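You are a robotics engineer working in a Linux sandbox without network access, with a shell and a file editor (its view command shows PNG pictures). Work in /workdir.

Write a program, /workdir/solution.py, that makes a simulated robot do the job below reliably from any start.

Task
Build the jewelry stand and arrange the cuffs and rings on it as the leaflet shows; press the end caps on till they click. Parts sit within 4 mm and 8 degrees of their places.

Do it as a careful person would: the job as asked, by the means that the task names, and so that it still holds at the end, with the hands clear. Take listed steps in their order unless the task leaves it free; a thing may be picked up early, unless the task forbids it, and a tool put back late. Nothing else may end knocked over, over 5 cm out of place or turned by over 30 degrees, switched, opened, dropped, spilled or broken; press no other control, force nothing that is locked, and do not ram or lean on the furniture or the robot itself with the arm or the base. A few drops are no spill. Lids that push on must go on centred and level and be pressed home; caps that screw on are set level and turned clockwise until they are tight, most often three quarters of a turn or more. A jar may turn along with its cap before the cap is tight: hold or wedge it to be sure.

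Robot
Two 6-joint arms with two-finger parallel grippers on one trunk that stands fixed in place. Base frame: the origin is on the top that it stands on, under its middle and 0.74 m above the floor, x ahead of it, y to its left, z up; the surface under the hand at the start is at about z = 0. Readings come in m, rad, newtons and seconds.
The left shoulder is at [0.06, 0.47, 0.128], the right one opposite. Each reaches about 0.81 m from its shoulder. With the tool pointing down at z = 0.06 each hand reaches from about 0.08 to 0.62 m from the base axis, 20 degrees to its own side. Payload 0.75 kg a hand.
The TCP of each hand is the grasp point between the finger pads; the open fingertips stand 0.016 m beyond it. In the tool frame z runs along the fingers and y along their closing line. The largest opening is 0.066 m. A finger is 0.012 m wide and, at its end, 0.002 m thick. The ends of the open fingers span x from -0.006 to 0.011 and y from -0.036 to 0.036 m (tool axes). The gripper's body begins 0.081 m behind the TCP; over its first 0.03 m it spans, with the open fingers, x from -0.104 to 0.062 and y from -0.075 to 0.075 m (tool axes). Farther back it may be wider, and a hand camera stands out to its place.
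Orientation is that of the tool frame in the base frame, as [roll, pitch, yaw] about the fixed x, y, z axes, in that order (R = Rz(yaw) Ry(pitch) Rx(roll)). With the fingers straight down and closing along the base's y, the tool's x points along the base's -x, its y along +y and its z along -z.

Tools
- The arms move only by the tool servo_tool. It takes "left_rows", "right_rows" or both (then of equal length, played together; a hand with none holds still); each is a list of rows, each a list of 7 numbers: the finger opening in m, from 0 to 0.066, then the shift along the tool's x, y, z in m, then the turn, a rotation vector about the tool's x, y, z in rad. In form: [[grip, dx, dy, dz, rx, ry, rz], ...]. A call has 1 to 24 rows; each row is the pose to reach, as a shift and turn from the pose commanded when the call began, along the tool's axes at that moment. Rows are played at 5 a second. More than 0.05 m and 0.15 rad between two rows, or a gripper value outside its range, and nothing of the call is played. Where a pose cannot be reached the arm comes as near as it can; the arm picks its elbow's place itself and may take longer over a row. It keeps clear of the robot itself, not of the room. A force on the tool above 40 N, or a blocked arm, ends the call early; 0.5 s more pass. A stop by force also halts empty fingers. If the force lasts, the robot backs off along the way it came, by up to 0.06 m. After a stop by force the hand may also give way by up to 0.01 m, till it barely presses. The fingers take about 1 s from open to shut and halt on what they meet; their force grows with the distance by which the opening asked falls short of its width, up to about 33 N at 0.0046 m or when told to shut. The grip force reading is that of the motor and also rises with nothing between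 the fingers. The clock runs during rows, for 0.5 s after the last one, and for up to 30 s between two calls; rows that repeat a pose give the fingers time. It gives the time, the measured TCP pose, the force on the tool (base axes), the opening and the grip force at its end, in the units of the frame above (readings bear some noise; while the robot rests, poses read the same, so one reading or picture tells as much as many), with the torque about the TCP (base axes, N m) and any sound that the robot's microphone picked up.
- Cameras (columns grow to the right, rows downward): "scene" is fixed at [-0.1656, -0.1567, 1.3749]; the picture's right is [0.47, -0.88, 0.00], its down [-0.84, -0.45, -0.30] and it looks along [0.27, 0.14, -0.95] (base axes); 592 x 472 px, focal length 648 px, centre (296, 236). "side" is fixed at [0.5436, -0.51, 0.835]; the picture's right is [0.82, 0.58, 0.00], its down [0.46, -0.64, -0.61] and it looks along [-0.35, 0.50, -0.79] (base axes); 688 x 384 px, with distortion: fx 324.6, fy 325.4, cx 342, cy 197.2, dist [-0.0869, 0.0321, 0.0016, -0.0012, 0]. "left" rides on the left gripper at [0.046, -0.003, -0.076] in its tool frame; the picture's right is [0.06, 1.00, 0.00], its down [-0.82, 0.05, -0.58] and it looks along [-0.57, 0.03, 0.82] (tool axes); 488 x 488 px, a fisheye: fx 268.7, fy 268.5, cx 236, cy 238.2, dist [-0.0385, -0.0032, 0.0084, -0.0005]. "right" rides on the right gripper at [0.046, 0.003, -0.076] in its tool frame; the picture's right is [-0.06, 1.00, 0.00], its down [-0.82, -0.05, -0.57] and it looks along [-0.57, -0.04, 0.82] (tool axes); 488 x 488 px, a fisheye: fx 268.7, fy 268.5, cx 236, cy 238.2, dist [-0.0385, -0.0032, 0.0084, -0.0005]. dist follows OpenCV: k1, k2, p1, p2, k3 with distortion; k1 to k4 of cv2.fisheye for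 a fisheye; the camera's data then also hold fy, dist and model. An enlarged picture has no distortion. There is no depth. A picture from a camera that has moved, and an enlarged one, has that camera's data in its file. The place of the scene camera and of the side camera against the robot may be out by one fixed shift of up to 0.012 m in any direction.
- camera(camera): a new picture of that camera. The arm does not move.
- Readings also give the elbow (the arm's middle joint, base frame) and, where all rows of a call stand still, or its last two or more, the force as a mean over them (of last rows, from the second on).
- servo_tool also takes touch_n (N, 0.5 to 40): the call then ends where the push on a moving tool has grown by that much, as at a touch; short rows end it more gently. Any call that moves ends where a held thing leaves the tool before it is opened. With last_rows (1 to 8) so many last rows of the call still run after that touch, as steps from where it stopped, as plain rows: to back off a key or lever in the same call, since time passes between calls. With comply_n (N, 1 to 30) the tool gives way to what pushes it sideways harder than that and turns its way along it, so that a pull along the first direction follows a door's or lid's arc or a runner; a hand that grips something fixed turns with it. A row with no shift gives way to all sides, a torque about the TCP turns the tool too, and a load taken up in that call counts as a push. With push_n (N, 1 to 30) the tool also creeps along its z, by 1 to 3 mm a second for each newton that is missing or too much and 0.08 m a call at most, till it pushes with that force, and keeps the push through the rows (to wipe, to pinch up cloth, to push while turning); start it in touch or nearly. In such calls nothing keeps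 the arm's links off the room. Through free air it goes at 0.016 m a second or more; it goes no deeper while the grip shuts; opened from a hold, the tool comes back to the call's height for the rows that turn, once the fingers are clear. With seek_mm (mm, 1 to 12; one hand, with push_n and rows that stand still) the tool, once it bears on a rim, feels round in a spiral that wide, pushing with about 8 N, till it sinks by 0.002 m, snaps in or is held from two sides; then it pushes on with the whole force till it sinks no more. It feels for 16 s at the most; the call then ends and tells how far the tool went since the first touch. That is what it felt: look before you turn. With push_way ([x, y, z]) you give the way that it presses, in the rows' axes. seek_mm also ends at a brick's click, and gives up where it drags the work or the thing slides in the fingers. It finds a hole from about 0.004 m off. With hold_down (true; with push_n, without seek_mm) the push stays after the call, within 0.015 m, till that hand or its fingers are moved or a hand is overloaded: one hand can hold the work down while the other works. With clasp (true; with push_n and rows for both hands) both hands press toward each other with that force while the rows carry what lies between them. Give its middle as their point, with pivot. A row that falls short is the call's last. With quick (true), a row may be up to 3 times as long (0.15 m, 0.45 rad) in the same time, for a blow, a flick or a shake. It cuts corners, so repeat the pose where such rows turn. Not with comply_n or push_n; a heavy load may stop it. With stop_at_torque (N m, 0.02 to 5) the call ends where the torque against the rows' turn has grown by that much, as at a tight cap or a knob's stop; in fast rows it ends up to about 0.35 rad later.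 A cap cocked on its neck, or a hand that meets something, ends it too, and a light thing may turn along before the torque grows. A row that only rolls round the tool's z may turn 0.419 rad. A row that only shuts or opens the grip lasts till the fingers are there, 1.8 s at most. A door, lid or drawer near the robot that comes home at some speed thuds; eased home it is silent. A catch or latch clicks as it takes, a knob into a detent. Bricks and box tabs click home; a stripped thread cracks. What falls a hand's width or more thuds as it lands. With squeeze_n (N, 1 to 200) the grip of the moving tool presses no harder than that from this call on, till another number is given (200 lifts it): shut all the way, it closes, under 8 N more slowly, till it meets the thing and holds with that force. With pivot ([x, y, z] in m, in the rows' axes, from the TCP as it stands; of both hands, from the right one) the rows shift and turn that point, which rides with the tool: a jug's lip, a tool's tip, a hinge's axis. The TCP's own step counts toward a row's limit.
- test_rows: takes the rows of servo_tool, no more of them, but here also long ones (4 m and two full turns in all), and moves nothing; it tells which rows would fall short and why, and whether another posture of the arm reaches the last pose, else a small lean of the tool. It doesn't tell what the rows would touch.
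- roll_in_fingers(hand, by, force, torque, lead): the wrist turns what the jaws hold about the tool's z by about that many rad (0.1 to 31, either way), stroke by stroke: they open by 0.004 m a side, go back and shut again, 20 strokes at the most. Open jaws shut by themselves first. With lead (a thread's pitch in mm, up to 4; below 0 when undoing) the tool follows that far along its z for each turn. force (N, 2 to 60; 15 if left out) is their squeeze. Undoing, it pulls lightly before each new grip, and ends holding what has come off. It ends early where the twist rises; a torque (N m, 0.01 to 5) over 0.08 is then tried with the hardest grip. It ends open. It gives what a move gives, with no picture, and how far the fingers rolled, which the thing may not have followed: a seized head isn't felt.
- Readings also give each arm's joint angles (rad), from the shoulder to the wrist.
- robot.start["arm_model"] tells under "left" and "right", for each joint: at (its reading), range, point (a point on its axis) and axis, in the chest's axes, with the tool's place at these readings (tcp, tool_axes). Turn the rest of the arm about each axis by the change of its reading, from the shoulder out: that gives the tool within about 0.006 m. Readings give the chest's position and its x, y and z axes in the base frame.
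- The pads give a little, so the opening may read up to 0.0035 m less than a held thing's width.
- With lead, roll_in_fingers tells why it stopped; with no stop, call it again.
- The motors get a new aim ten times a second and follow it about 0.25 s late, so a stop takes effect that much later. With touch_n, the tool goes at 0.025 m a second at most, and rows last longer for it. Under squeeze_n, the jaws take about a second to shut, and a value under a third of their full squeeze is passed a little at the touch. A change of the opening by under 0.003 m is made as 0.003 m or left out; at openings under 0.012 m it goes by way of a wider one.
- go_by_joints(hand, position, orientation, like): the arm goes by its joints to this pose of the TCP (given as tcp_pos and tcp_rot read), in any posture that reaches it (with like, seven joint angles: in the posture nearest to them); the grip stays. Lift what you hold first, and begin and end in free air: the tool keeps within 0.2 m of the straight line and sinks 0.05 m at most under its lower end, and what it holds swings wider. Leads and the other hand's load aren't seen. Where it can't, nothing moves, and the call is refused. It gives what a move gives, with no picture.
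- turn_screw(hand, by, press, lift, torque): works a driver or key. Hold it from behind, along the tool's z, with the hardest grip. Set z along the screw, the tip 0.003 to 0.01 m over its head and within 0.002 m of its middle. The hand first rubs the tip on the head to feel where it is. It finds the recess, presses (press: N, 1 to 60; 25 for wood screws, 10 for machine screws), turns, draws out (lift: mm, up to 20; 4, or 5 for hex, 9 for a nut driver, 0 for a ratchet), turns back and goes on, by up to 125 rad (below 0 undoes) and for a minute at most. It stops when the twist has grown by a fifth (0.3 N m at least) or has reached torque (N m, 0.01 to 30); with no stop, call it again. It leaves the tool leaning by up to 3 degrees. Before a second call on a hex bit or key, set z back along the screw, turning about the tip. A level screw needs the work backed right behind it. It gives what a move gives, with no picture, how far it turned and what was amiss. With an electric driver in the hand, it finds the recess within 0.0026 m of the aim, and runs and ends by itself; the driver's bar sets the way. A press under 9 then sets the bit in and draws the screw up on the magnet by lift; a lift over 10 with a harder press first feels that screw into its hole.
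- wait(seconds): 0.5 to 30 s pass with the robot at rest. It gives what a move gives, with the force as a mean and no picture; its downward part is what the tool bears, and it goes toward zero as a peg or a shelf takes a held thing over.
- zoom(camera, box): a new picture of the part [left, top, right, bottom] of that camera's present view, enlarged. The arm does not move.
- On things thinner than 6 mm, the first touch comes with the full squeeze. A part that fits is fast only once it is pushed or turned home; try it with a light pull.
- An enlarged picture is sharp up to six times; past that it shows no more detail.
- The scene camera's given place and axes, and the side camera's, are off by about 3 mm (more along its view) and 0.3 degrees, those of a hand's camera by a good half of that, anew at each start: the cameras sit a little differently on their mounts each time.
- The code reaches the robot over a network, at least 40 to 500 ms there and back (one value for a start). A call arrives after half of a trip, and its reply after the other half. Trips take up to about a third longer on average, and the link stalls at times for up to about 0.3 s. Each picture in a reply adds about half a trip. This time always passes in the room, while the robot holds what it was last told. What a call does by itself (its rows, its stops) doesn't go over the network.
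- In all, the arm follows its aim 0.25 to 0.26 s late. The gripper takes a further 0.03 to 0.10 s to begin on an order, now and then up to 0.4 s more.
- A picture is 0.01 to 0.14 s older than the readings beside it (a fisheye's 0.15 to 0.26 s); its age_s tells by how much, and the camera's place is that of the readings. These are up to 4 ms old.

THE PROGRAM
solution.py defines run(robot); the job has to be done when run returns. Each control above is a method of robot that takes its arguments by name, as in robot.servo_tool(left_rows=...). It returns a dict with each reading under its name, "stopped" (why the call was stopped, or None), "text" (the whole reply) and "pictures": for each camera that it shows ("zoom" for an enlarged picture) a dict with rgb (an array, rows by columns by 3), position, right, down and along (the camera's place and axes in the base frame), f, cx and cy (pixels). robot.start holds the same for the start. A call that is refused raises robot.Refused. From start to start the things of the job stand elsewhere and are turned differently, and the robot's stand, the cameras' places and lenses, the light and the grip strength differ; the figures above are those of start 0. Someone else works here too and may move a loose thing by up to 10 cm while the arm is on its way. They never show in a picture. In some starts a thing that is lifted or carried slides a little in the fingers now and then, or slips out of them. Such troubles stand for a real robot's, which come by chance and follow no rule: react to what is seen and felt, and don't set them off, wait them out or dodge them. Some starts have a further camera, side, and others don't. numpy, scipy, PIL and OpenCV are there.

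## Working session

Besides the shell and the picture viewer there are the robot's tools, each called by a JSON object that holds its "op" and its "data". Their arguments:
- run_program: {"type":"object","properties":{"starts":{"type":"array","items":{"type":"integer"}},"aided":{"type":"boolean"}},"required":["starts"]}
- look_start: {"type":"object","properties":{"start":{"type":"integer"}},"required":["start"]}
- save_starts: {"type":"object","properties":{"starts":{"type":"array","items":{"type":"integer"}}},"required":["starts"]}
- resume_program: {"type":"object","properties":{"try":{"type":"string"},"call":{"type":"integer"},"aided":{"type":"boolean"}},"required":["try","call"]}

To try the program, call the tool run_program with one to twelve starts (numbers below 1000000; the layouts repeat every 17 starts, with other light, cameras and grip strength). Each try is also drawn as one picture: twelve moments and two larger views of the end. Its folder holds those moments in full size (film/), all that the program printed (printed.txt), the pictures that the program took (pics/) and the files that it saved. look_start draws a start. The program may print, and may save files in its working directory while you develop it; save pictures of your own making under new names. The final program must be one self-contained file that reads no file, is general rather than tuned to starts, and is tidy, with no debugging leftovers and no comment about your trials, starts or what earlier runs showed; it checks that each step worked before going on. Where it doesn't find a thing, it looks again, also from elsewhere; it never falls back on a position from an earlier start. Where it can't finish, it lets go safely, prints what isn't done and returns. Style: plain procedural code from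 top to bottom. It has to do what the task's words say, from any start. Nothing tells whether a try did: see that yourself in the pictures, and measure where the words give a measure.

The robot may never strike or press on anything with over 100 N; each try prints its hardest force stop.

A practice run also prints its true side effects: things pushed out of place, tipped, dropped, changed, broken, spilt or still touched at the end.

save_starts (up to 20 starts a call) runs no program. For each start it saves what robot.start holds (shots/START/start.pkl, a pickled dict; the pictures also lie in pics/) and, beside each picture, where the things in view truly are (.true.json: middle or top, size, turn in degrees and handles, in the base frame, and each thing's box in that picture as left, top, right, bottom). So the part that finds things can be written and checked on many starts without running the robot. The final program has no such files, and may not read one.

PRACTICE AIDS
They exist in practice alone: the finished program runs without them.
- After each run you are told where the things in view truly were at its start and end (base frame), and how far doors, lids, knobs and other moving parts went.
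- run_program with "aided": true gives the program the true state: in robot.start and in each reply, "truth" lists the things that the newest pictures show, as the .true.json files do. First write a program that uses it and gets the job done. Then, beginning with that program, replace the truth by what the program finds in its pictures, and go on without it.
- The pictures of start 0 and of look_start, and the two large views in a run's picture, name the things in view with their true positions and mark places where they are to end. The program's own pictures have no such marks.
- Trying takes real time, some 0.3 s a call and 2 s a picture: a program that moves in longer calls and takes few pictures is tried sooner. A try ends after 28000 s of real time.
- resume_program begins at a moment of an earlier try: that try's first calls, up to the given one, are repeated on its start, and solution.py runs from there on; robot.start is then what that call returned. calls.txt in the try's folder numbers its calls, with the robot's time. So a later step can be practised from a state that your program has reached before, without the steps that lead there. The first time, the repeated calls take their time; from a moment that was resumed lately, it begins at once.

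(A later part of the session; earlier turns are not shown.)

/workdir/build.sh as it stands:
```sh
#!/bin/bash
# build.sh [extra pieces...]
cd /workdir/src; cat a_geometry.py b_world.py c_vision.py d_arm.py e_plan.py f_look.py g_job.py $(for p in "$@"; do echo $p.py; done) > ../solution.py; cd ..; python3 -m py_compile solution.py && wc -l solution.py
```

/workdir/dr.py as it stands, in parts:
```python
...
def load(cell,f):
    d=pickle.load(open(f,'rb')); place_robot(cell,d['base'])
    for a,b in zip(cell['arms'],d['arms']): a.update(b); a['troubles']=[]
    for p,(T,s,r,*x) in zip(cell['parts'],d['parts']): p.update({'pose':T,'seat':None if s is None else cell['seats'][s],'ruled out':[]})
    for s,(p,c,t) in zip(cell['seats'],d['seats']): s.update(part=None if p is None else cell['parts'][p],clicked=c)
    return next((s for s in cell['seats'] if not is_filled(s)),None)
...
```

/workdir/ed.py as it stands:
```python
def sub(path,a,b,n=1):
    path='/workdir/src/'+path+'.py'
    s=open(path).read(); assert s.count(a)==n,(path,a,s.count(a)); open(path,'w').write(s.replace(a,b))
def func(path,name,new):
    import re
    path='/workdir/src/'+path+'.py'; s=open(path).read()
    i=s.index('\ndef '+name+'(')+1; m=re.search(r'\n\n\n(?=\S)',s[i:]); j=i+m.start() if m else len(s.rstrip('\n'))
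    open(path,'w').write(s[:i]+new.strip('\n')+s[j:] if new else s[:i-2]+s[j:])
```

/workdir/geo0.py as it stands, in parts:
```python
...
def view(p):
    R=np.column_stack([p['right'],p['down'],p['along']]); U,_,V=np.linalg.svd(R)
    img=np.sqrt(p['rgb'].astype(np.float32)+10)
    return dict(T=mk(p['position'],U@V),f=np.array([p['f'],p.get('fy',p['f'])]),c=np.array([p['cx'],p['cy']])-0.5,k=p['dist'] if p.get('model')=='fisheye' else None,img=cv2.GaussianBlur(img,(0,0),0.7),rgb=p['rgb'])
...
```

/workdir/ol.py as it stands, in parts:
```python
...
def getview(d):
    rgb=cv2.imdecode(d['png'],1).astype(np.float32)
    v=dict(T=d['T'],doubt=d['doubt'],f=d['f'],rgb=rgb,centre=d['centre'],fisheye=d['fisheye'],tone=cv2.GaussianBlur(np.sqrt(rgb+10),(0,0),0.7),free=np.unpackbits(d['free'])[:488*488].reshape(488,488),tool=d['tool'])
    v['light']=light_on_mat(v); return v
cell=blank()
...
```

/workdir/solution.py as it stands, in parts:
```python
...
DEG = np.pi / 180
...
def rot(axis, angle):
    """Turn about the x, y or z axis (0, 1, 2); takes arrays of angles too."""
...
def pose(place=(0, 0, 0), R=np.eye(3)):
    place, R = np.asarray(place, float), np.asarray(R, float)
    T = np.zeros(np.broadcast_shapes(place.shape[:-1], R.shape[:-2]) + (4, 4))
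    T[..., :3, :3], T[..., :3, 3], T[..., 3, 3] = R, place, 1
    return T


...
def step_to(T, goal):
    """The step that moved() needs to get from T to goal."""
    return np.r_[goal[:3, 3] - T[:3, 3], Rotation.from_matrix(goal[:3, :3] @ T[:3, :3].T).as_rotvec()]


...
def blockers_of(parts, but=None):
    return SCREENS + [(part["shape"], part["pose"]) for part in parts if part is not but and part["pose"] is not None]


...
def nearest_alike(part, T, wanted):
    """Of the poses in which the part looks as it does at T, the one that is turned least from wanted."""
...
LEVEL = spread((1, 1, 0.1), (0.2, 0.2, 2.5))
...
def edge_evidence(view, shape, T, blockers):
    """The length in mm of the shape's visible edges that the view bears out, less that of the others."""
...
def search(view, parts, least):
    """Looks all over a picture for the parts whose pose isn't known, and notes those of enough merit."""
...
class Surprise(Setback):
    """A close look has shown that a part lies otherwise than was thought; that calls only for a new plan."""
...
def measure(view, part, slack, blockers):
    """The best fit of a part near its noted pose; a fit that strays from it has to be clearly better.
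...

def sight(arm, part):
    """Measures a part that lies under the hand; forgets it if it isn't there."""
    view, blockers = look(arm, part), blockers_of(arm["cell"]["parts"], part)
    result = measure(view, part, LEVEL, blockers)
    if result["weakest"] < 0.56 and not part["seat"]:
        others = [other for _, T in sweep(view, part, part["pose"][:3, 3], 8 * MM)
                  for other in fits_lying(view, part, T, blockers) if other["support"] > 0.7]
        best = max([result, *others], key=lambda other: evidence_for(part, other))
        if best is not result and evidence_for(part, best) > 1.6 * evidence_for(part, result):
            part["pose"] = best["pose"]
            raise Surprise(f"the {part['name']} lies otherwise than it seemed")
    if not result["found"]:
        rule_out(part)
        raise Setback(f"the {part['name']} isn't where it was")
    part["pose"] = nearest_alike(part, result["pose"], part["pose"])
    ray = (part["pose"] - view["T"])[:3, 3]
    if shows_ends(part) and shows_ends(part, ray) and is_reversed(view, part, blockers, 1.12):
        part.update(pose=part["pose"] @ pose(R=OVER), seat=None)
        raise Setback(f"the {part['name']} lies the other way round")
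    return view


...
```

View /tmp/m4.png

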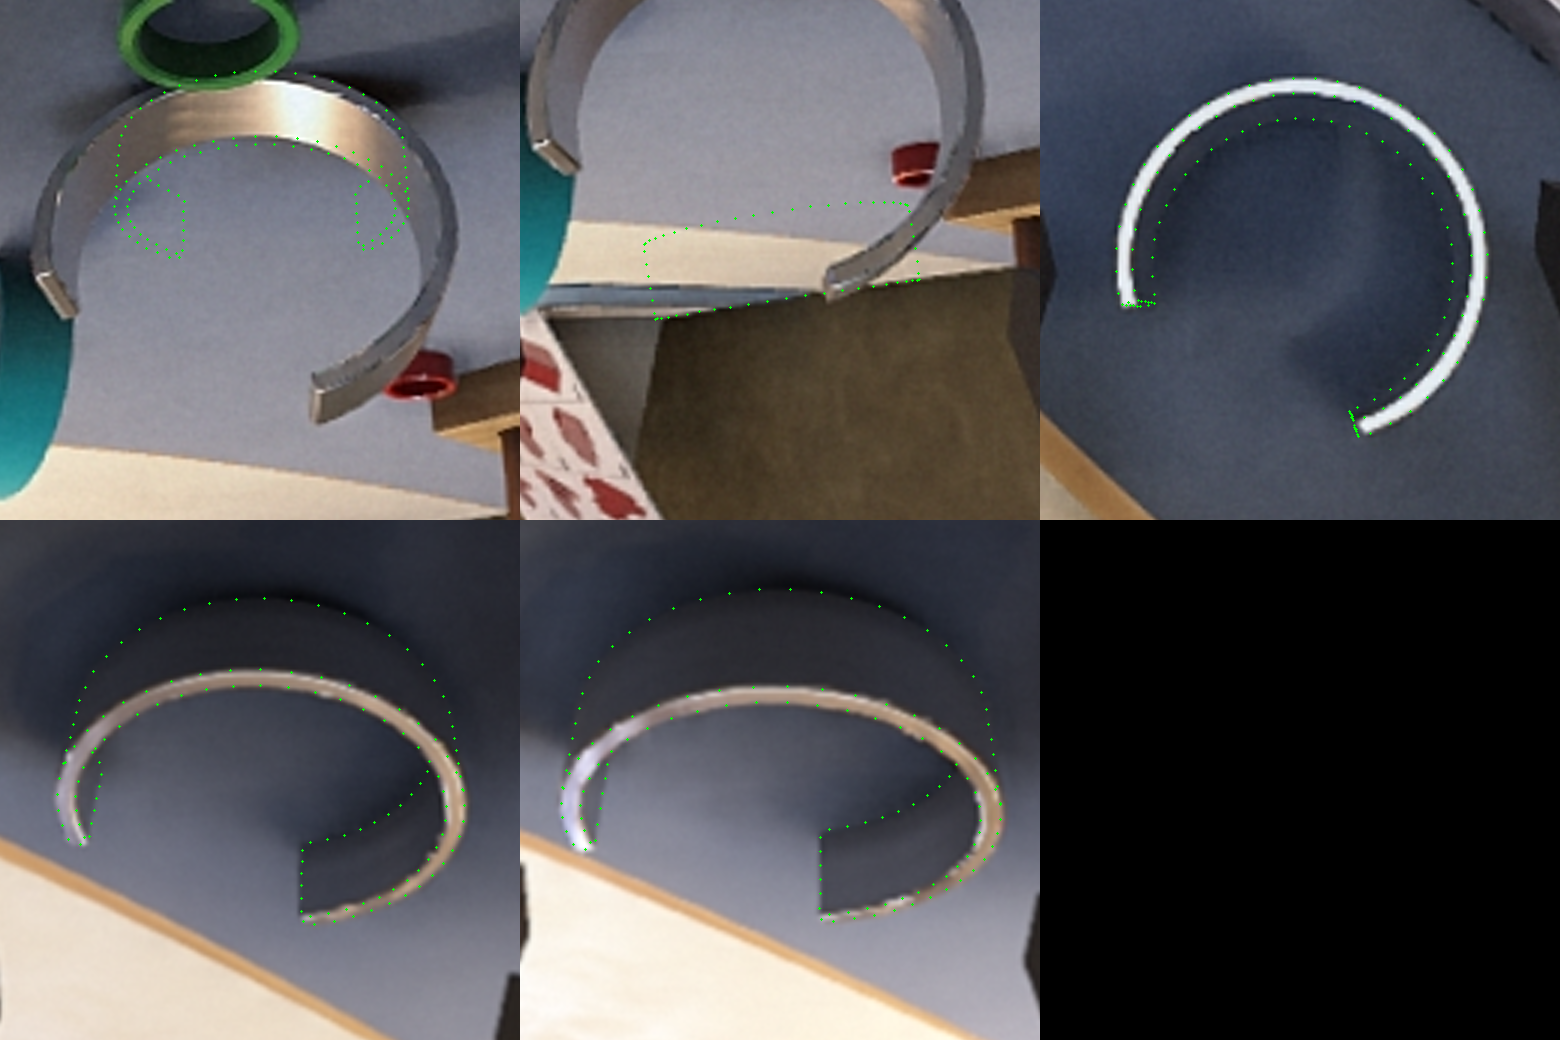

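```bash
cd /workdir; cat > e3.py <<'E'
from ed import *
sub('g_job','''def sight(arm, part):''','''def check_gap(view, part, blockers):
    """A cuff that lies flat shows its heading only by its two ends, so every heading is tried."""
    trials = part["pose"] @ pose(R=rot(0, np.arange(-6, 354, 3) * DEG))
    evidence = np.array([edge_evidence(view, part["shape"], T, blockers) for T in trials])
    if evidence.max() > evidence[:5].max() + 10:
        part["pose"] = trials[evidence.argmax()]
        raise Surprise(f"the gap of the {part['name']} points another way than it seemed")


def sight(arm, part):''')
sub('g_job','''    ray = (part["pose"] - view["T"])[:3, 3]
    if shows_ends''','''    if part["kind"] == "cuff" and abs(part["pose"][2, 0]) > 0.7:
        check_gap(view, part, blockers)
    ray = (part["pose"] - view["T"])[:3, 3]
    if shows_ends''')
E
python3 e3.py && ./build.sh && diff final_039.py solution.py; cat > ro3.py <<'E'
from ol import *
import collections
out=collections.Counter(); worst=[]
for r in '021_start1029 029_start1045 030_start1063 030_start1064 031_start1062 031_start1073 032_start1080 034_start1097 036_start1107'.split():
    r='runs/'+r
    for l in open(r+'/log.txt',errors='ignore'):
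        m=re.search(r'sight (\d+) (\w+ cuff) .*\]\[ *([-\d.]+) +([-\d.]+) +([-\d.]+)\]',l)
        if not m or abs(float(m[4]))<60: continue
        d=pickle.load(open(r+'/ov/%03d.pkl'%int(m[1]),'rb'))
        for p,(n,T) in zip(cell['parts'],d['parts']): p['pose']=T; p['seat']=None
        p=[p for p in cell['parts'] if p['name']==m[2]][0]
        v=getview(d); dr.look=lambda *a:v; T0=measure(v,p,LEVEL,blockers_of(cell['parts'],p))['pose']
        for off in (0,-10,14,-25,40,120):
            p['pose']=T0@pose(R=rot(0,off*DEG)); p['ruled out']=[]; tag='ok'
            for k in range(3):
                try: sight(dict(cell=cell),p); break
                except Surprise: tag='surprise%d'%(k+1)
                except Setback: tag='lost'; break
            e=None if p['pose'] is None else np.degrees(norm(step_to(T0,nearest_alike(p,p['pose'],T0))[3:]))
            out[off,tag,None if e is None else bool(e<4)]+=1
            if e is None or e>=4: worst.append((r[5:],m[1],off,tag,e))
for k in sorted(out,key=str): print(k,out[k])
for w in worst: print(w)
E
python3 ro3.py
```

```text
2013 solution.py
1463a1464,1472
> def check_gap(view, part, blockers):
>     """A cuff that lies flat shows its heading only by its two ends, so every heading is tried."""
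>     trials = part["pose"] @ pose(R=rot(0, np.arange(-6, 354, 3) * DEG))
>     evidence = np.array([edge_evidence(view, part["shape"], T, blockers) for T in trials])
>     if evidence.max() > evidence[:5].max() + 10:
>         part["pose"] = trials[evidence.argmax()]
>         raise Surprise(f"the gap of the {part['name']} points another way than it seemed")
> 
> 
1478a1488,1489
>     if part["kind"] == "cuff" and abs(part["pose"][2, 0]) > 0.7:
>         check_gap(view, part, blockers)
(-10, 'ok', False) 4
(-10, 'ok', True) 8
(-10, 'surprise1', True) 24
(-25, 'surprise1', True) 36
(0, 'ok', True) 36
(120, 'surprise1', True) 36
(14, 'ok', False) 2
(14, 'surprise1', True) 34
(40, 'surprise1', True) 36
('030_start1063', '471', -10, 'ok', np.float64(8.81527049689619))
('030_start1064', '693', -10, 'ok', np.float64(5.865543202223136))
('030_start1064', '693', 14, 'ok', np.float64(11.113925078773686))
('031_start1062', '376', -10, 'ok', np.float64(7.853760458212424))
('031_start1062', '405', -10, 'ok', np.float64(8.35046745350881))
('034_start1097', '393', 14, 'ok', np.float64(10.728594017674464))
```

```bash
cd /workdir; cat > e3.py <<'E'
from ed import *
func('g_job','check_gap','''
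def check_gap(view, part, blockers):
    """A cuff that lies flat shows its heading only by its two ends, so every heading is tried."""
    turns = np.arange(-180, 180, 3)
    trials = part["pose"] @ pose(R=rot(0, turns * DEG))
    best = np.argmax([edge_evidence(view, part["shape"], T, blockers) for T in trials] + 8 * (turns == 0))
    part["pose"] = trials[best]
    if abs(turns[best]) > 7:
        raise Surprise(f"the gap of the {part['name']} points another way than it seemed")
''')
E
python3 e3.py && ./build.sh && python3 ro3.py; awk 'length>120' solution.py | wc -l
```

```text
2014 solution.py
(-10, 'ok', True) 10
(-10, 'surprise1', True) 26
(-25, 'surprise1', True) 36
(0, 'ok', True) 36
(120, 'surprise1', True) 36
(14, 'surprise1', True) 36
(40, 'surprise1', True) 36
0
```

{"op": "run_program", "data": {"starts": [2056,2064,2065,2066,2067,2068,2069,2070,2071,2072,2073,2074]}}

```text
start 2056: the program ran to its end; ended at 1476 s after 938 calls; force stops 0; side effects: none; picture: runs/041_start2056/film.png
truly, at the start (base frame, m): walnut upright middle [0.289, 0.284, 0.064], turned 162.0 degrees; walnut upright middle [0.439, 0.141, 0.035], turned -168.0 degrees; velvet bar middle [0.363, 0.318, 0.025], turned -93.0 degrees; gold cuff middle [0.181, -0.166, 0.028], turned 120.0 degrees; silver cuff middle [0.427, -0.34, 0.033], turned 54.0 degrees; black cuff middle [0.22, -0.367, 0.033], turned -162.0 degrees; teal cuff middle [0.287, -0.308, 0.033], turned -2.0 degrees; ring cone middle [0.45, -0.22, 0.047], turned -90.0 degrees; ring cone middle [0.45, -0.275, 0.047], turned -90.0 degrees; gold ring middle [0.219, -0.304, 0.014], turned 162.0 degrees; red ring middle [0.412, -0.287, 0.014], turned 87.0 degrees; silver ring middle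 [0.349, -0.436, 0.01], turned 67.0 degrees; green ring middle [0.283, -0.207, 0.014], turned -73.0 degrees; pink earring dish middle [0.159, -0.285, 0.013], turned -81.0 degrees; brass end cap middle [0.148, 0.033, 0.007], turned 61.0 degrees; brass end cap middle [0.176, 0.175, 0.013], turned 48.0 degrees
truly, at the end (base frame, m): walnut upright middle [0.411, -0.125, 0.071], turned -90.0 degrees; walnut upright middle [0.41, 0.046, 0.071], turned 90.0 degrees; velvet bar middle [0.411, -0.04, 0.098], turned 91.0 degrees; gold cuff middle [0.409, 0.014, 0.093], turned -90.0 degrees; silver cuff middle [0.408, -0.023, 0.093], turned -90.0 degrees; black cuff middle [0.409, -0.059, 0.093], turned 90.0 degrees; teal cuff middle [0.41, -0.094, 0.093], turned -90.0 degrees; ring cone middle [0.333, -0.12, 0.049], turned -107.0 degrees; ring cone middle [0.333, -0.065, 0.049], turned -151.0 degrees; gold ring middle [0.333, -0.064, 0.034], turned 145.0 degrees; red ring middle [0.333, -0.064, 0.043], turned 44.0 degrees; silver ring middle [0.333, -0.12, 0.034], turned -136.0 degrees; green ring middle [0.332, -0.12, 0.043], turned -57.0 degrees; pink earring dish middle [0.34, 0.02, 0.029], turned 84.0 degrees; brass end cap middle [0.411, -0.125, 0.123], turned -90.0 degrees; brass end cap middle [0.41, 0.046, 0.123], turned 91.0 degrees
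Setback: the silver ring isn't where it was
Setback: the right arm was stopped: stopped in row 8 (right hand): the held thing left the tool; the commanded pose is now the measured one
Done: both caps clicked, and all parts are in their places.

start 2064: the program ran to its end; ended at 1651 s after 1086 calls; force stops 0; side effects: none; picture: runs/041_start2064/film.png
truly, at the start (base frame, m): walnut upright middle [0.276, 0.365, 0.064], turned 10.0 degrees; walnut upright middle [0.303, 0.233, 0.064], turned 35.0 degrees; velvet bar middle [0.192, 0.306, 0.025], turned 2.0 degrees; gold cuff middle [0.407, -0.285, 0.033], turned -151.0 degrees; silver cuff middle [0.239, -0.118, 0.033], turned 10.0 degrees; black cuff middle [0.314, -0.257, 0.033], turned -144.0 degrees; teal cuff middle [0.213, 0.07, 0.033], turned -171.0 degrees; ring cone middle [0.45, -0.12, 0.047], turned -90.0 degrees; ring cone middle [0.45, -0.175, 0.047], turned -90.0 degrees; gold ring middle [0.328, -0.343, 0.005], turned 117.0 degrees; red ring middle [0.172, -0.126, 0.005], turned -9.0 degrees; silver ring middle [0.473, -0.288, 0.014], turned 60.0 degrees; green ring middle [0.229, -0.337, 0.01], turned 149.0 degrees; pink earring dish middle [0.216, -0.043, 0.022], turned 28.0 degrees; brass end cap middle [0.163, 0.178, 0.012], turned 61.0 degrees; brass end cap middle [0.238, 0.367, 0.016], turned 10.0 degrees
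truly, at the end (base frame, m): walnut upright middle [0.41, 0.145, 0.071], turned -90.0 degrees; walnut upright middle [0.41, -0.026, 0.071], turned -90.0 degrees; velvet bar middle [0.41, 0.059, 0.098], turned 90.0 degrees; gold cuff middle [0.409, 0.114, 0.093], turned 90.0 degrees; silver cuff middle [0.408, 0.078, 0.093], turned -90.0 degrees; black cuff middle [0.409, 0.043, 0.093], turned 90.0 degrees; teal cuff middle [0.408, 0.005, 0.093], turned 90.0 degrees; ring cone middle [0.333, -0.02, 0.049], turned -106.0 degrees; ring cone middle [0.333, 0.035, 0.049], turned -134.0 degrees; gold ring middle [0.333, 0.036, 0.034], turned -135.0 degrees; red ring middle [0.332, 0.035, 0.043], turned 9.0 degrees; silver ring middle [0.333, -0.02, 0.034], turned 5.0 degrees; green ring middle [0.332, -0.021, 0.043], turned 108.0 degrees; pink earring dish middle [0.34, 0.12, 0.029], turned 58.0 degrees; brass end cap middle [0.41, 0.145, 0.123], turned 90.0 degrees; brass end cap middle [0.41, -0.026, 0.123], turned 90.0 degrees
Setback: the left arm was stopped: stopped in row 6 (left hand): the held thing left the tool; the commanded pose is now the measured one
Setback: the left arm was stopped: stopped in row 17 (left hand): the held thing left the tool; the commanded pose is now the measured one
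Setback: the left arm was stopped: stopped in row 6 (left hand): the held thing left the tool; the commanded pose is now the measured one
Setback: the right arm was stopped: stopped in row 9 (right hand): the held thing left the tool; the commanded pose is now the measured one
Setback: the right arm was stopped: stopped in row 11 (right hand): the held thing left the tool; the commanded pose is now the measured one
Done: both caps clicked, and all parts are in their places.

start 2065: the program ran to its end; ended at 1433 s after 780 calls; force stops 0; side effects: none; picture: runs/041_start2065/film.png
truly, at the start (base frame, m): walnut upright middle [0.105, 0.146, 0.008], turned 10.0 degrees; walnut upright middle [0.243, 0.083, 0.064], turned 108.0 degrees; velvet bar middle [0.36, 0.205, 0.025], turned -90.0 degrees; gold cuff middle [0.469, -0.393, 0.033], turned -165.0 degrees; silver cuff middle [0.308, -0.357, 0.033], turned 171.0 degrees; black cuff middle [0.288, -0.432, 0.028], turned 64.0 degrees; teal cuff middle [0.223, -0.246, 0.033], turned 144.0 degrees; ring cone middle [0.45, -0.22, 0.047], turned -90.0 degrees; ring cone middle [0.45, -0.275, 0.047], turned -90.0 degrees; gold ring middle [0.288, -0.196, 0.014], turned 69.0 degrees; red ring middle [0.212, -0.359, 0.014], turned 45.0 degrees; silver ring middle [0.232, -0.105, 0.014], turned -31.0 degrees; green ring middle [0.245, -0.179, 0.014], turned -47.0 degrees; pink earring dish middle [0.179, -0.041, 0.021], turned -168.0 degrees; brass end cap middle [0.311, 0.119, 0.016], turned 152.0 degrees; brass end cap middle [0.211, 0.27, 0.016], turned 101.0 degrees
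truly, at the end (base frame, m): walnut upright middle [0.41, 0.046, 0.071], turned 90.0 degrees; walnut upright middle [0.41, -0.126, 0.071], turned 90.0 degrees; velvet bar middle [0.411, -0.041, 0.098], turned -90.0 degrees; gold cuff middle [0.409, 0.014, 0.093], turned -90.0 degrees; silver cuff middle [0.409, -0.023, 0.093], turned 90.0 degrees; black cuff middle [0.41, -0.058, 0.093], turned -90.0 degrees; teal cuff middle [0.409, -0.096, 0.093], turned -91.0 degrees; ring cone middle [0.333, -0.12, 0.049], turned -107.0 degrees; ring cone middle [0.333, -0.065, 0.049], turned -150.0 degrees; gold ring middle [0.333, -0.066, 0.034], turned 83.0 degrees; red ring middle [0.333, -0.066, 0.043], turned 91.0 degrees; silver ring middle [0.332, -0.119, 0.034], turned -46.0 degrees; green ring middle [0.333, -0.12, 0.043], turned -62.0 degrees; pink earring dish middle [0.339, 0.019, 0.029], turned -4.0 degrees; brass end cap middle [0.41, -0.126, 0.123], turned 90.0 degrees; brass end cap middle [0.41, 0.046, 0.123], turned -90.0 degrees
Done: both caps clicked, and all parts are in their places.

start 2066: the program ran to its end; ended at 1614 s after 951 calls; force stops 0; side effects: none; picture: runs/041_start2066/film.png
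truly, at the start (base frame, m): walnut upright middle [0.399, 0.326, 0.064], turned 176.0 degrees; walnut upright middle [0.454, 0.39, 0.064], turned 113.0 degrees; velvet bar middle [0.36, 0.305, 0.025], turned -90.0 degrees; gold cuff middle [0.23, -0.127, 0.033], turned -169.0 degrees; silver cuff middle [0.159, 0.025, 0.008], turned -53.0 degrees; black cuff middle [0.329, -0.306, 0.033], turned -164.0 degrees; teal cuff middle [0.469, -0.293, 0.033], turned 63.0 degrees; ring cone middle [0.45, -0.12, 0.047], turned -90.0 degrees; ring cone middle [0.45, -0.175, 0.047], turned -90.0 degrees; gold ring middle [0.22, 0.045, 0.014], turned 111.0 degrees; red ring middle [0.226, -0.319, 0.014], turned -104.0 degrees; silver ring middle [0.086, 0.007, 0.005], turned 105.0 degrees; green ring middle [0.465, -0.082, 0.014], turned 118.0 degrees; pink earring dish middle [0.2, 0.161, 0.022], turned 127.0 degrees; brass end cap middle [0.305, 0.239, 0.016], turned -54.0 degrees; brass end cap middle [0.226, 0.367, 0.016], turned 112.0 degrees
truly, at the end (base frame, m): walnut upright middle [0.41, 0.146, 0.071], turned 90.0 degrees; walnut upright middle [0.41, -0.026, 0.071], turned 90.0 degrees; velvet bar middle [0.41, 0.058, 0.098], turned 90.0 degrees; gold cuff middle [0.409, 0.114, 0.093], turned 90.0 degrees; silver cuff middle [0.41, 0.078, 0.093], turned -90.0 degrees; black cuff middle [0.409, 0.042, 0.093], turned -90.0 degrees; teal cuff middle [0.409, 0.006, 0.093], turned 90.0 degrees; ring cone middle [0.331, 0.034, 0.049], turned -122.0 degrees; ring cone middle [0.333, -0.02, 0.049], turned -61.0 degrees; gold ring middle [0.333, 0.034, 0.034], turned -162.0 degrees; red ring middle [0.331, 0.033, 0.043], turned 47.0 degrees; silver ring middle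 [0.333, -0.019, 0.034], turned -164.0 degrees; green ring middle [0.332, -0.021, 0.043], turned 85.0 degrees; pink earring dish middle [0.339, 0.119, 0.029], turned 5.0 degrees; brass end cap middle [0.41, 0.146, 0.123], turned -90.0 degrees; brass end cap middle [0.41, -0.026, 0.123], turned -90.0 degrees
Setback: the left arm was stopped: stopped in row 6 (left hand): the held thing left the tool; the commanded pose is now the measured one
Setback: the right arm was stopped: stopped in row 11 (right hand): the held thing left the tool; the commanded pose is now the measured one
Done: both caps clicked, and all parts are in their places.

start 2067: the program ran to its end; ended at 1577 s after 960 calls; force stops 0; side effects: none; picture: runs/041_start2067/film.png
truly, at the start (base frame, m): walnut upright middle [0.305, 0.368, 0.064], turned 8.0 degrees; walnut upright middle [0.253, 0.068, 0.064], turned -11.0 degrees; velvet bar middle [0.171, 0.249, 0.023], turned -122.0 degrees; gold cuff middle [0.411, -0.394, 0.028], turned -169.0 degrees; silver cuff middle [0.282, -0.247, 0.033], turned 172.0 degrees; black cuff middle [0.297, -0.353, 0.033], turned 95.0 degrees; teal cuff middle [0.202, -0.049, 0.033], turned -134.0 degrees; ring cone middle [0.45, -0.17, 0.047], turned -90.0 degrees; ring cone middle [0.45, -0.225, 0.047], turned -90.0 degrees; gold ring middle [0.455, -0.298, 0.014], turned -44.0 degrees; red ring middle [0.221, -0.24, 0.014], turned -70.0 degrees; silver ring middle [0.335, -0.194, 0.014], turned -68.0 degrees; green ring middle [0.196, 0.019, 0.014], turned 24.0 degrees; pink earring dish middle [0.179, -0.144, 0.021], turned -74.0 degrees; brass end cap middle [0.161, 0.082, 0.007], turned -152.0 degrees; brass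 end cap middle [0.397, 0.37, 0.016], turned 171.0 degrees
truly, at the end (base frame, m): walnut upright middle [0.41, 0.096, 0.071], turned -90.0 degrees; walnut upright middle [0.41, -0.076, 0.071], turned -90.0 degrees; velvet bar middle [0.41, 0.009, 0.098], turned 90.0 degrees; gold cuff middle [0.409, 0.064, 0.093], turned 90.0 degrees; silver cuff middle [0.409, 0.027, 0.093], turned -90.0 degrees; black cuff middle [0.41, -0.008, 0.093], turned -91.0 degrees; teal cuff middle [0.41, -0.045, 0.093], turned -90.0 degrees; ring cone middle [0.333, -0.07, 0.049], turned -107.0 degrees; ring cone middle [0.333, -0.015, 0.049], turned -138.0 degrees; gold ring middle [0.333, -0.014, 0.034], turned -143.0 degrees; red ring middle [0.333, -0.016, 0.043], turned -131.0 degrees; silver ring middle [0.332, -0.07, 0.034], turned 136.0 degrees; green ring middle [0.334, -0.069, 0.043], turned 85.0 degrees; pink earring dish middle [0.339, 0.071, 0.029], turned 138.0 degrees; brass end cap middle [0.41, -0.076, 0.123], turned -90.0 degrees; brass end cap middle [0.41, 0.096, 0.123], turned 90.0 degrees
Setback: the velvet bar isn't where it was
Done: both caps clicked, and all parts are in their places.

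start 2068: the program ran to its end; ended at 1420 s after 794 calls; force stops 0; side effects: none; picture: runs/041_start2068/film.png
truly, at the start (base frame, m): walnut upright middle [0.369, 0.489, 0.013], turned 90.0 degrees; walnut upright middle [0.275, 0.266, 0.064], turned -174.0 degrees; velvet bar middle [0.281, 0.394, 0.025], turned -97.0 degrees; gold cuff middle [0.415, -0.342, 0.028], turned -150.0 degrees; silver cuff middle [0.198, -0.087, 0.033], turned 149.0 degrees; black cuff middle [0.38, -0.105, 0.033], turned -136.0 degrees; teal cuff middle [0.349, -0.216, 0.033], turned 7.0 degrees; ring cone middle [0.45, -0.12, 0.047], turned -90.0 degrees; ring cone middle [0.45, -0.175, 0.047], turned -90.0 degrees; gold ring middle [0.426, -0.279, 0.014], turned 60.0 degrees; red ring middle [0.173, -0.239, 0.011], turned 94.0 degrees; silver ring middle [0.252, -0.003, 0.014], turned 142.0 degrees; green ring middle [0.224, -0.182, 0.014], turned 115.0 degrees; pink earring dish middle [0.21, 0.111, 0.022], turned 42.0 degrees; brass end cap middle [0.174, 0.23, 0.013], turned -140.0 degrees; brass end cap middle [0.221, 0.323, 0.016], turned -113.0 degrees
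truly, at the end (base frame, m): walnut upright middle [0.41, 0.146, 0.071], turned 90.0 degrees; walnut upright middle [0.41, -0.026, 0.071], turned -90.0 degrees; velvet bar middle [0.411, 0.059, 0.098], turned 90.0 degrees; gold cuff middle [0.411, 0.114, 0.093], turned 90.0 degrees; silver cuff middle [0.411, 0.077, 0.093], turned 90.0 degrees; black cuff middle [0.411, 0.042, 0.093], turned -90.0 degrees; teal cuff middle [0.411, 0.006, 0.093], turned 90.0 degrees; ring cone middle [0.333, -0.02, 0.049], turned -108.0 degrees; ring cone middle [0.332, 0.035, 0.049], turned -131.0 degrees; gold ring middle [0.333, 0.035, 0.034], turned -58.0 degrees; red ring middle [0.331, 0.034, 0.043], turned 55.0 degrees; silver ring middle [0.333, -0.019, 0.034], turned 111.0 degrees; green ring middle [0.333, -0.019, 0.043], turned 162.0 degrees; pink earring dish middle [0.339, 0.119, 0.029], turned 177.0 degrees; brass end cap middle [0.41, -0.026, 0.123], turned -90.0 degrees; brass end cap middle [0.41, 0.146, 0.123], turned -91.0 degrees
Done: both caps clicked, and all parts are in their places.

start 2069: the program ran to its end; ended at 1565 s after 978 calls; force stops 0; side effects: none; picture: runs/041_start2069/film.png
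truly, at the start (base frame, m): walnut upright middle [0.374, 0.235, 0.03], turned 179.0 degrees; walnut upright middle [0.261, 0.33, 0.017], turned 0.0 degrees; velvet bar middle [0.317, 0.369, 0.025], turned -2.0 degrees; gold cuff middle [0.306, -0.288, 0.033], turned -148.0 degrees; silver cuff middle [0.392, -0.273, 0.033], turned 168.0 degrees; black cuff middle [0.147, -0.208, 0.024], turned 150.0 degrees; teal cuff middle [0.286, -0.379, 0.028], turned 45.0 degrees; ring cone middle [0.45, -0.17, 0.047], turned -90.0 degrees; ring cone middle [0.45, -0.225, 0.047], turned -90.0 degrees; gold ring middle [0.236, -0.245, 0.014], turned 41.0 degrees; red ring middle [0.193, -0.16, 0.014], turned -109.0 degrees; silver ring middle [0.468, -0.342, 0.014], turned -92.0 degrees; green ring middle [0.146, -0.118, 0.005], turned 76.0 degrees; pink earring dish middle [0.241, -0.049, 0.022], turned -26.0 degrees; brass end cap middle [0.235, 0.193, 0.016], turned -16.0 degrees; brass end cap middle [0.201, 0.289, 0.016], turned -131.0 degrees
truly, at the end (base frame, m): walnut upright middle [0.41, -0.076, 0.071], turned -90.0 degrees; walnut upright middle [0.41, 0.096, 0.071], turned 90.0 degrees; velvet bar middle [0.41, 0.01, 0.098], turned 90.0 degrees; gold cuff middle [0.412, 0.064, 0.093], turned 90.0 degrees; silver cuff middle [0.411, 0.029, 0.093], turned -89.0 degrees; black cuff middle [0.411, -0.007, 0.093], turned -90.0 degrees; teal cuff middle [0.411, -0.044, 0.093], turned -90.0 degrees; ring cone middle [0.333, -0.07, 0.049], turned -106.0 degrees; ring cone middle [0.333, -0.015, 0.049], turned -136.0 degrees; gold ring middle [0.333, -0.014, 0.034], turned -78.0 degrees; red ring middle [0.333, -0.016, 0.043], turned -92.0 degrees; silver ring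 middle [0.333, -0.069, 0.034], turned 43.0 degrees; green ring middle [0.333, -0.07, 0.043], turned 104.0 degrees; pink earring dish middle [0.339, 0.07, 0.029], turned 5.0 degrees; brass end cap middle [0.41, -0.076, 0.123], turned -90.0 degrees; brass end cap middle [0.41, 0.096, 0.123], turned -90.0 degrees
Setback: what was taken for the silver ring is the green ring
Done: both caps clicked, and all parts are in their places.

start 2070: the program ran to its end; ended at 1349 s after 802 calls; force stops 0; side effects: none; picture: runs/041_start2070/film.png
truly, at the start (base frame, m): walnut upright middle [0.204, 0.262, 0.064], turned -75.0 degrees; walnut upright middle [0.284, 0.398, 0.064], turned 87.0 degrees; velvet bar middle [0.36, 0.305, 0.025], turned -90.0 degrees; gold cuff middle [0.385, -0.151, 0.033], turned -73.0 degrees; silver cuff middle [0.235, 0.187, 0.033], turned 36.0 degrees; black cuff middle [0.273, -0.083, 0.033], turned -179.0 degrees; teal cuff middle [0.192, -0.152, 0.028], turned -94.0 degrees; ring cone middle [0.45, -0.12, 0.047], turned -90.0 degrees; ring cone middle [0.45, -0.175, 0.047], turned -90.0 degrees; gold ring middle [0.187, -0.28, 0.014], turned 42.0 degrees; red ring middle [0.301, -0.32, 0.014], turned -32.0 degrees; silver ring middle [0.434, -0.316, 0.014], turned 121.0 degrees; green ring middle [0.474, -0.211, 0.014], turned -97.0 degrees; pink earring dish middle [0.174, 0.057, 0.019], turned -152.0 degrees; brass end cap middle [0.163, 0.189, 0.012], turned -81.0 degrees; brass end cap middle [0.228, 0.404, 0.016], turned -54.0 degrees
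truly, at the end (base frame, m): walnut upright middle [0.41, 0.146, 0.071], turned -90.0 degrees; walnut upright middle [0.41, -0.026, 0.071], turned -90.0 degrees; velvet bar middle [0.41, 0.059, 0.098], turned -90.0 degrees; gold cuff middle [0.409, 0.114, 0.093], turned -90.0 degrees; silver cuff middle [0.411, 0.078, 0.093], turned -90.0 degrees; black cuff middle [0.411, 0.042, 0.093], turned -90.0 degrees; teal cuff middle [0.411, 0.005, 0.093], turned 90.0 degrees; ring cone middle [0.333, -0.02, 0.049], turned -107.0 degrees; ring cone middle [0.333, 0.036, 0.049], turned -130.0 degrees; gold ring middle [0.333, 0.035, 0.034], turned -166.0 degrees; red ring middle [0.332, 0.034, 0.043], turned 132.0 degrees; silver ring middle [0.332, -0.019, 0.034], turned 168.0 degrees; green ring middle [0.333, -0.019, 0.043], turned 98.0 degrees; pink earring dish middle [0.339, 0.119, 0.029], turned -5.0 degrees; brass end cap middle [0.41, -0.026, 0.123], turned 90.0 degrees; brass end cap middle [0.41, 0.146, 0.123], turned -89.0 degrees
Setback: the gold cap isn't where it was
Done: both caps clicked, and all parts are in their places.

start 2071: the program ran to its end; ended at 1359 s after 864 calls; force stops 0; side effects: none; picture: runs/041_start2071/film.png
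truly, at the start (base frame, m): walnut upright middle [0.188, 0.187, 0.064], turned 0.0 degrees; walnut upright middle [0.232, 0.361, 0.064], turned -106.0 degrees; velvet bar middle [0.36, 0.255, 0.025], turned -90.0 degrees; gold cuff middle [0.414, -0.37, 0.028], turned -159.0 degrees; silver cuff middle [0.157, -0.206, 0.024], turned 95.0 degrees; black cuff middle [0.213, -0.357, 0.033], turned -71.0 degrees; teal cuff middle [0.278, -0.251, 0.033], turned 89.0 degrees; ring cone middle [0.45, -0.17, 0.047], turned -90.0 degrees; ring cone middle [0.45, -0.225, 0.047], turned -90.0 degrees; gold ring middle [0.221, 0.113, 0.014], turned 22.0 degrees; red ring middle [0.385, -0.237, 0.014], turned -177.0 degrees; silver ring middle [0.177, -0.115, 0.01], turned 72.0 degrees; green ring middle [0.292, -0.217, 0.014], turned -100.0 degrees; pink earring dish middle [0.196, -0.035, 0.022], turned 102.0 degrees; brass end cap middle [0.188, 0.288, 0.016], turned -67.0 degrees; brass end cap middle [0.404, 0.359, 0.016], turned -168.0 degrees
truly, at the end (base frame, m): walnut upright middle [0.411, -0.076, 0.071], turned -90.0 degrees; walnut upright middle [0.41, 0.096, 0.071], turned 90.0 degrees; velvet bar middle [0.41, 0.011, 0.098], turned -90.0 degrees; gold cuff middle [0.411, 0.066, 0.093], turned -91.0 degrees; silver cuff middle [0.412, 0.028, 0.093], turned -90.0 degrees; black cuff middle [0.411, -0.007, 0.093], turned 90.0 degrees; teal cuff middle [0.411, -0.043, 0.093], turned -90.0 degrees; ring cone middle [0.333, -0.07, 0.049], turned -107.0 degrees; ring cone middle [0.333, -0.015, 0.049], turned -140.0 degrees; gold ring middle [0.333, -0.014, 0.034], turned -54.0 degrees; red ring middle [0.333, -0.014, 0.043], turned -179.0 degrees; silver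 ring middle [0.332, -0.071, 0.034], turned -63.0 degrees; green ring middle [0.333, -0.07, 0.043], turned 21.0 degrees; pink earring dish middle [0.339, 0.069, 0.029], turned 147.0 degrees; brass end cap middle [0.411, -0.076, 0.123], turned 90.0 degrees; brass end cap middle [0.41, 0.096, 0.123], turned -90.0 degrees
Done: both caps clicked, and all parts are in their places.

start 2072: the program ran to its end; ended at 1688 s after 956 calls; force stops 0; side effects: none; picture: runs/041_start2072/film.png
truly, at the start (base frame, m): walnut upright middle [0.398, 0.313, 0.064], turned 170.0 degrees; walnut upright middle [0.333, 0.3, 0.064], turned 166.0 degrees; velvet bar middle [0.059, 0.139, 0.016], turned 97.0 degrees; gold cuff middle [0.21, -0.256, 0.033], turned -120.0 degrees; silver cuff middle [0.267, -0.318, 0.028], turned 173.0 degrees; black cuff middle [0.159, -0.021, 0.024], turned 86.0 degrees; teal cuff middle [0.394, -0.341, 0.028], turned -40.0 degrees; ring cone middle [0.45, -0.12, 0.047], turned -90.0 degrees; ring cone middle [0.45, -0.175, 0.047], turned -90.0 degrees; gold ring middle [0.46, -0.26, 0.014], turned 7.0 degrees; red ring middle [0.331, -0.125, 0.014], turned -167.0 degrees; silver ring middle [0.24, -0.122, 0.014], turned -166.0 degrees; green ring middle [0.447, -0.21, 0.014], turned 16.0 degrees; pink earring dish middle [0.246, 0.013, 0.022], turned 93.0 degrees; brass end cap middle [0.243, -0.052, 0.016], turned -71.0 degrees; brass end cap middle [0.257, 0.38, 0.016], turned 168.0 degrees
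truly, at the end (base frame, m): walnut upright middle [0.41, 0.146, 0.071], turned 90.0 degrees; walnut upright middle [0.41, -0.026, 0.071], turned 90.0 degrees; velvet bar middle [0.41, 0.059, 0.098], turned -90.0 degrees; gold cuff middle [0.411, 0.114, 0.093], turned 90.0 degrees; silver cuff middle [0.411, 0.078, 0.093], turned 90.0 degrees; black cuff middle [0.412, 0.044, 0.093], turned 89.0 degrees; teal cuff middle [0.411, 0.006, 0.093], turned -90.0 degrees; ring cone middle [0.333, -0.02, 0.049], turned -108.0 degrees; ring cone middle [0.333, 0.035, 0.049], turned -135.0 degrees; gold ring middle [0.333, 0.036, 0.034], turned -128.0 degrees; red ring middle [0.332, 0.036, 0.043], turned 87.0 degrees; silver ring middle [0.333, -0.019, 0.034], turned 177.0 degrees; green ring middle [0.332, -0.021, 0.043], turned -28.0 degrees; pink earring dish middle [0.339, 0.12, 0.029], turned 76.0 degrees; brass end cap middle [0.41, -0.026, 0.123], turned -90.0 degrees; brass end cap middle [0.41, 0.146, 0.123], turned 90.0 degrees
Setback: the walnut cone isn't where it was
Done: both caps clicked, and all parts are in their places.

start 2073: the program ran to its end; ended at 1486 s after 849 calls; force stops 0; side effects: none; picture: runs/041_start2073/film.png
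truly, at the start (base frame, m): walnut upright middle [0.289, 0.284, 0.064], turned 162.0 degrees; walnut upright middle [0.439, 0.14, 0.035], turned -168.0 degrees; velvet bar middle [0.363, 0.318, 0.025], turned -93.0 degrees; gold cuff middle [0.181, -0.166, 0.028], turned 120.0 degrees; silver cuff middle [0.427, -0.34, 0.033], turned 54.0 degrees; black cuff middle [0.22, -0.367, 0.033], turned -162.0 degrees; teal cuff middle [0.287, -0.308, 0.033], turned -2.0 degrees; ring cone middle [0.45, -0.22, 0.047], turned -90.0 degrees; ring cone middle [0.45, -0.275, 0.047], turned -90.0 degrees; gold ring middle [0.219, -0.304, 0.014], turned 161.0 degrees; red ring middle [0.412, -0.287, 0.014], turned 87.0 degrees; silver ring middle [0.348, -0.436, 0.01], turned 67.0 degrees; green ring middle [0.283, -0.207, 0.014], turned -74.0 degrees; pink earring dish middle [0.159, -0.285, 0.013], turned -81.0 degrees; brass end cap middle [0.148, 0.033, 0.007], turned 61.0 degrees; brass end cap middle [0.176, 0.175, 0.013], turned 48.0 degrees
truly, at the end (base frame, m): walnut upright middle [0.41, -0.126, 0.071], turned -90.0 degrees; walnut upright middle [0.411, 0.046, 0.071], turned 90.0 degrees; velvet bar middle [0.411, -0.041, 0.098], turned 90.0 degrees; gold cuff middle [0.409, 0.013, 0.093], turned -90.0 degrees; silver cuff middle [0.409, -0.022, 0.093], turned -90.0 degrees; black cuff middle [0.409, -0.058, 0.093], turned 90.0 degrees; teal cuff middle [0.41, -0.094, 0.093], turned -90.0 degrees; ring cone middle [0.333, -0.12, 0.049], turned -107.0 degrees; ring cone middle [0.333, -0.065, 0.049], turned -152.0 degrees; gold ring middle [0.333, -0.065, 0.034], turned 162.0 degrees; red ring middle [0.333, -0.066, 0.043], turned 87.0 degrees; silver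 ring middle [0.332, -0.121, 0.034], turned -145.0 degrees; green ring middle [0.333, -0.121, 0.043], turned 75.0 degrees; pink earring dish middle [0.338, 0.021, 0.029], turned 85.0 degrees; brass end cap middle [0.41, -0.126, 0.123], turned -90.0 degrees; brass end cap middle [0.411, 0.046, 0.123], turned 90.0 degrees
Done: both caps clicked, and all parts are in their places.

start 2074: the program ran to its end; ended at 1541 s after 852 calls; force stops 0; side effects: none; picture: runs/041_start2074/film.png
truly, at the start (base frame, m): walnut upright middle [0.299, 0.368, 0.064], turned 59.0 degrees; walnut upright middle [0.433, 0.373, 0.064], turned 38.0 degrees; velvet bar middle [0.36, 0.305, 0.025], turned -90.0 degrees; gold cuff middle [0.356, -0.174, 0.033], turned -170.0 degrees; silver cuff middle [0.269, 0.055, 0.033], turned -164.0 degrees; black cuff middle [0.315, -0.197, 0.033], turned 0.0 degrees; teal cuff middle [0.17, -0.197, 0.028], turned 108.0 degrees; ring cone middle [0.45, -0.12, 0.047], turned -90.0 degrees; ring cone middle [0.45, -0.175, 0.047], turned -90.0 degrees; gold ring middle [0.335, -0.289, 0.014], turned -168.0 degrees; red ring middle [0.446, -0.309, 0.014], turned -136.0 degrees; silver ring middle [0.152, 0.01, 0.005], turned 13.0 degrees; green ring middle [0.174, -0.25, 0.005], turned -41.0 degrees; pink earring dish middle [0.251, 0.257, 0.022], turned -106.0 degrees; brass end cap middle [0.163, 0.239, 0.012], turned 133.0 degrees; brass end cap middle [0.216, 0.347, 0.016], turned 165.0 degrees
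truly, at the end (base frame, m): walnut upright middle [0.41, 0.146, 0.071], turned 90.0 degrees; walnut upright middle [0.41, -0.026, 0.071], turned -90.0 degrees; velvet bar middle [0.41, 0.061, 0.098], turned -90.0 degrees; gold cuff middle [0.411, 0.116, 0.093], turned -90.0 degrees; silver cuff middle [0.411, 0.078, 0.093], turned 90.0 degrees; black cuff middle [0.411, 0.042, 0.093], turned 90.0 degrees; teal cuff middle [0.411, 0.007, 0.093], turned -90.0 degrees; ring cone middle [0.333, -0.02, 0.049], turned -106.0 degrees; ring cone middle [0.333, 0.035, 0.049], turned -132.0 degrees; gold ring middle [0.333, 0.035, 0.034], turned 50.0 degrees; red ring middle [0.334, 0.036, 0.043], turned 122.0 degrees; silver ring middle [0.333, -0.021, 0.034], turned 14.0 degrees; green ring middle [0.334, -0.019, 0.043], turned -83.0 degrees; pink earring dish middle [0.339, 0.119, 0.029], turned 15.0 degrees; brass end cap middle [0.41, 0.146, 0.123], turned -89.0 degrees; brass end cap middle [0.41, -0.026, 0.123], turned -90.0 degrees
Setback: the red ring isn't where it was
Done: both caps clicked, and all parts are in their places.
```

```bash
cd /workdir; cp solution.py final_041.py; cp -r src src_041; cmp solution.py runs/041_start2074/solution.py && echo same; grep -nE "open\(|pickle|truth|_S\[|TODO|start [0-9]" solution.py | head; python3 - <<'E'
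from PIL import Image, ImageDraw
import glob
W=300
runs=sorted(glob.glob('runs/041_start*'))
im=Image.new('RGB',(W*6,W*4))
for i,r in enumerate(runs):
    z=sorted(glob.glob(r+'/pics/*_zoom.png'),key=lambda f:int(f.split('/')[-1].split('_')[0]))[-6:]
    for k,f in enumerate((z[2],z[4])):
        a=Image.open(f).convert('RGB').resize((W,W)); ImageDraw.Draw(a).text((4,4),r[-4:],fill=(255,255,0)); im.paste(a,((i%3*2+k)*W,i//3*W))
im.save('/tmp/m5.png')
E
```

```text
same
```

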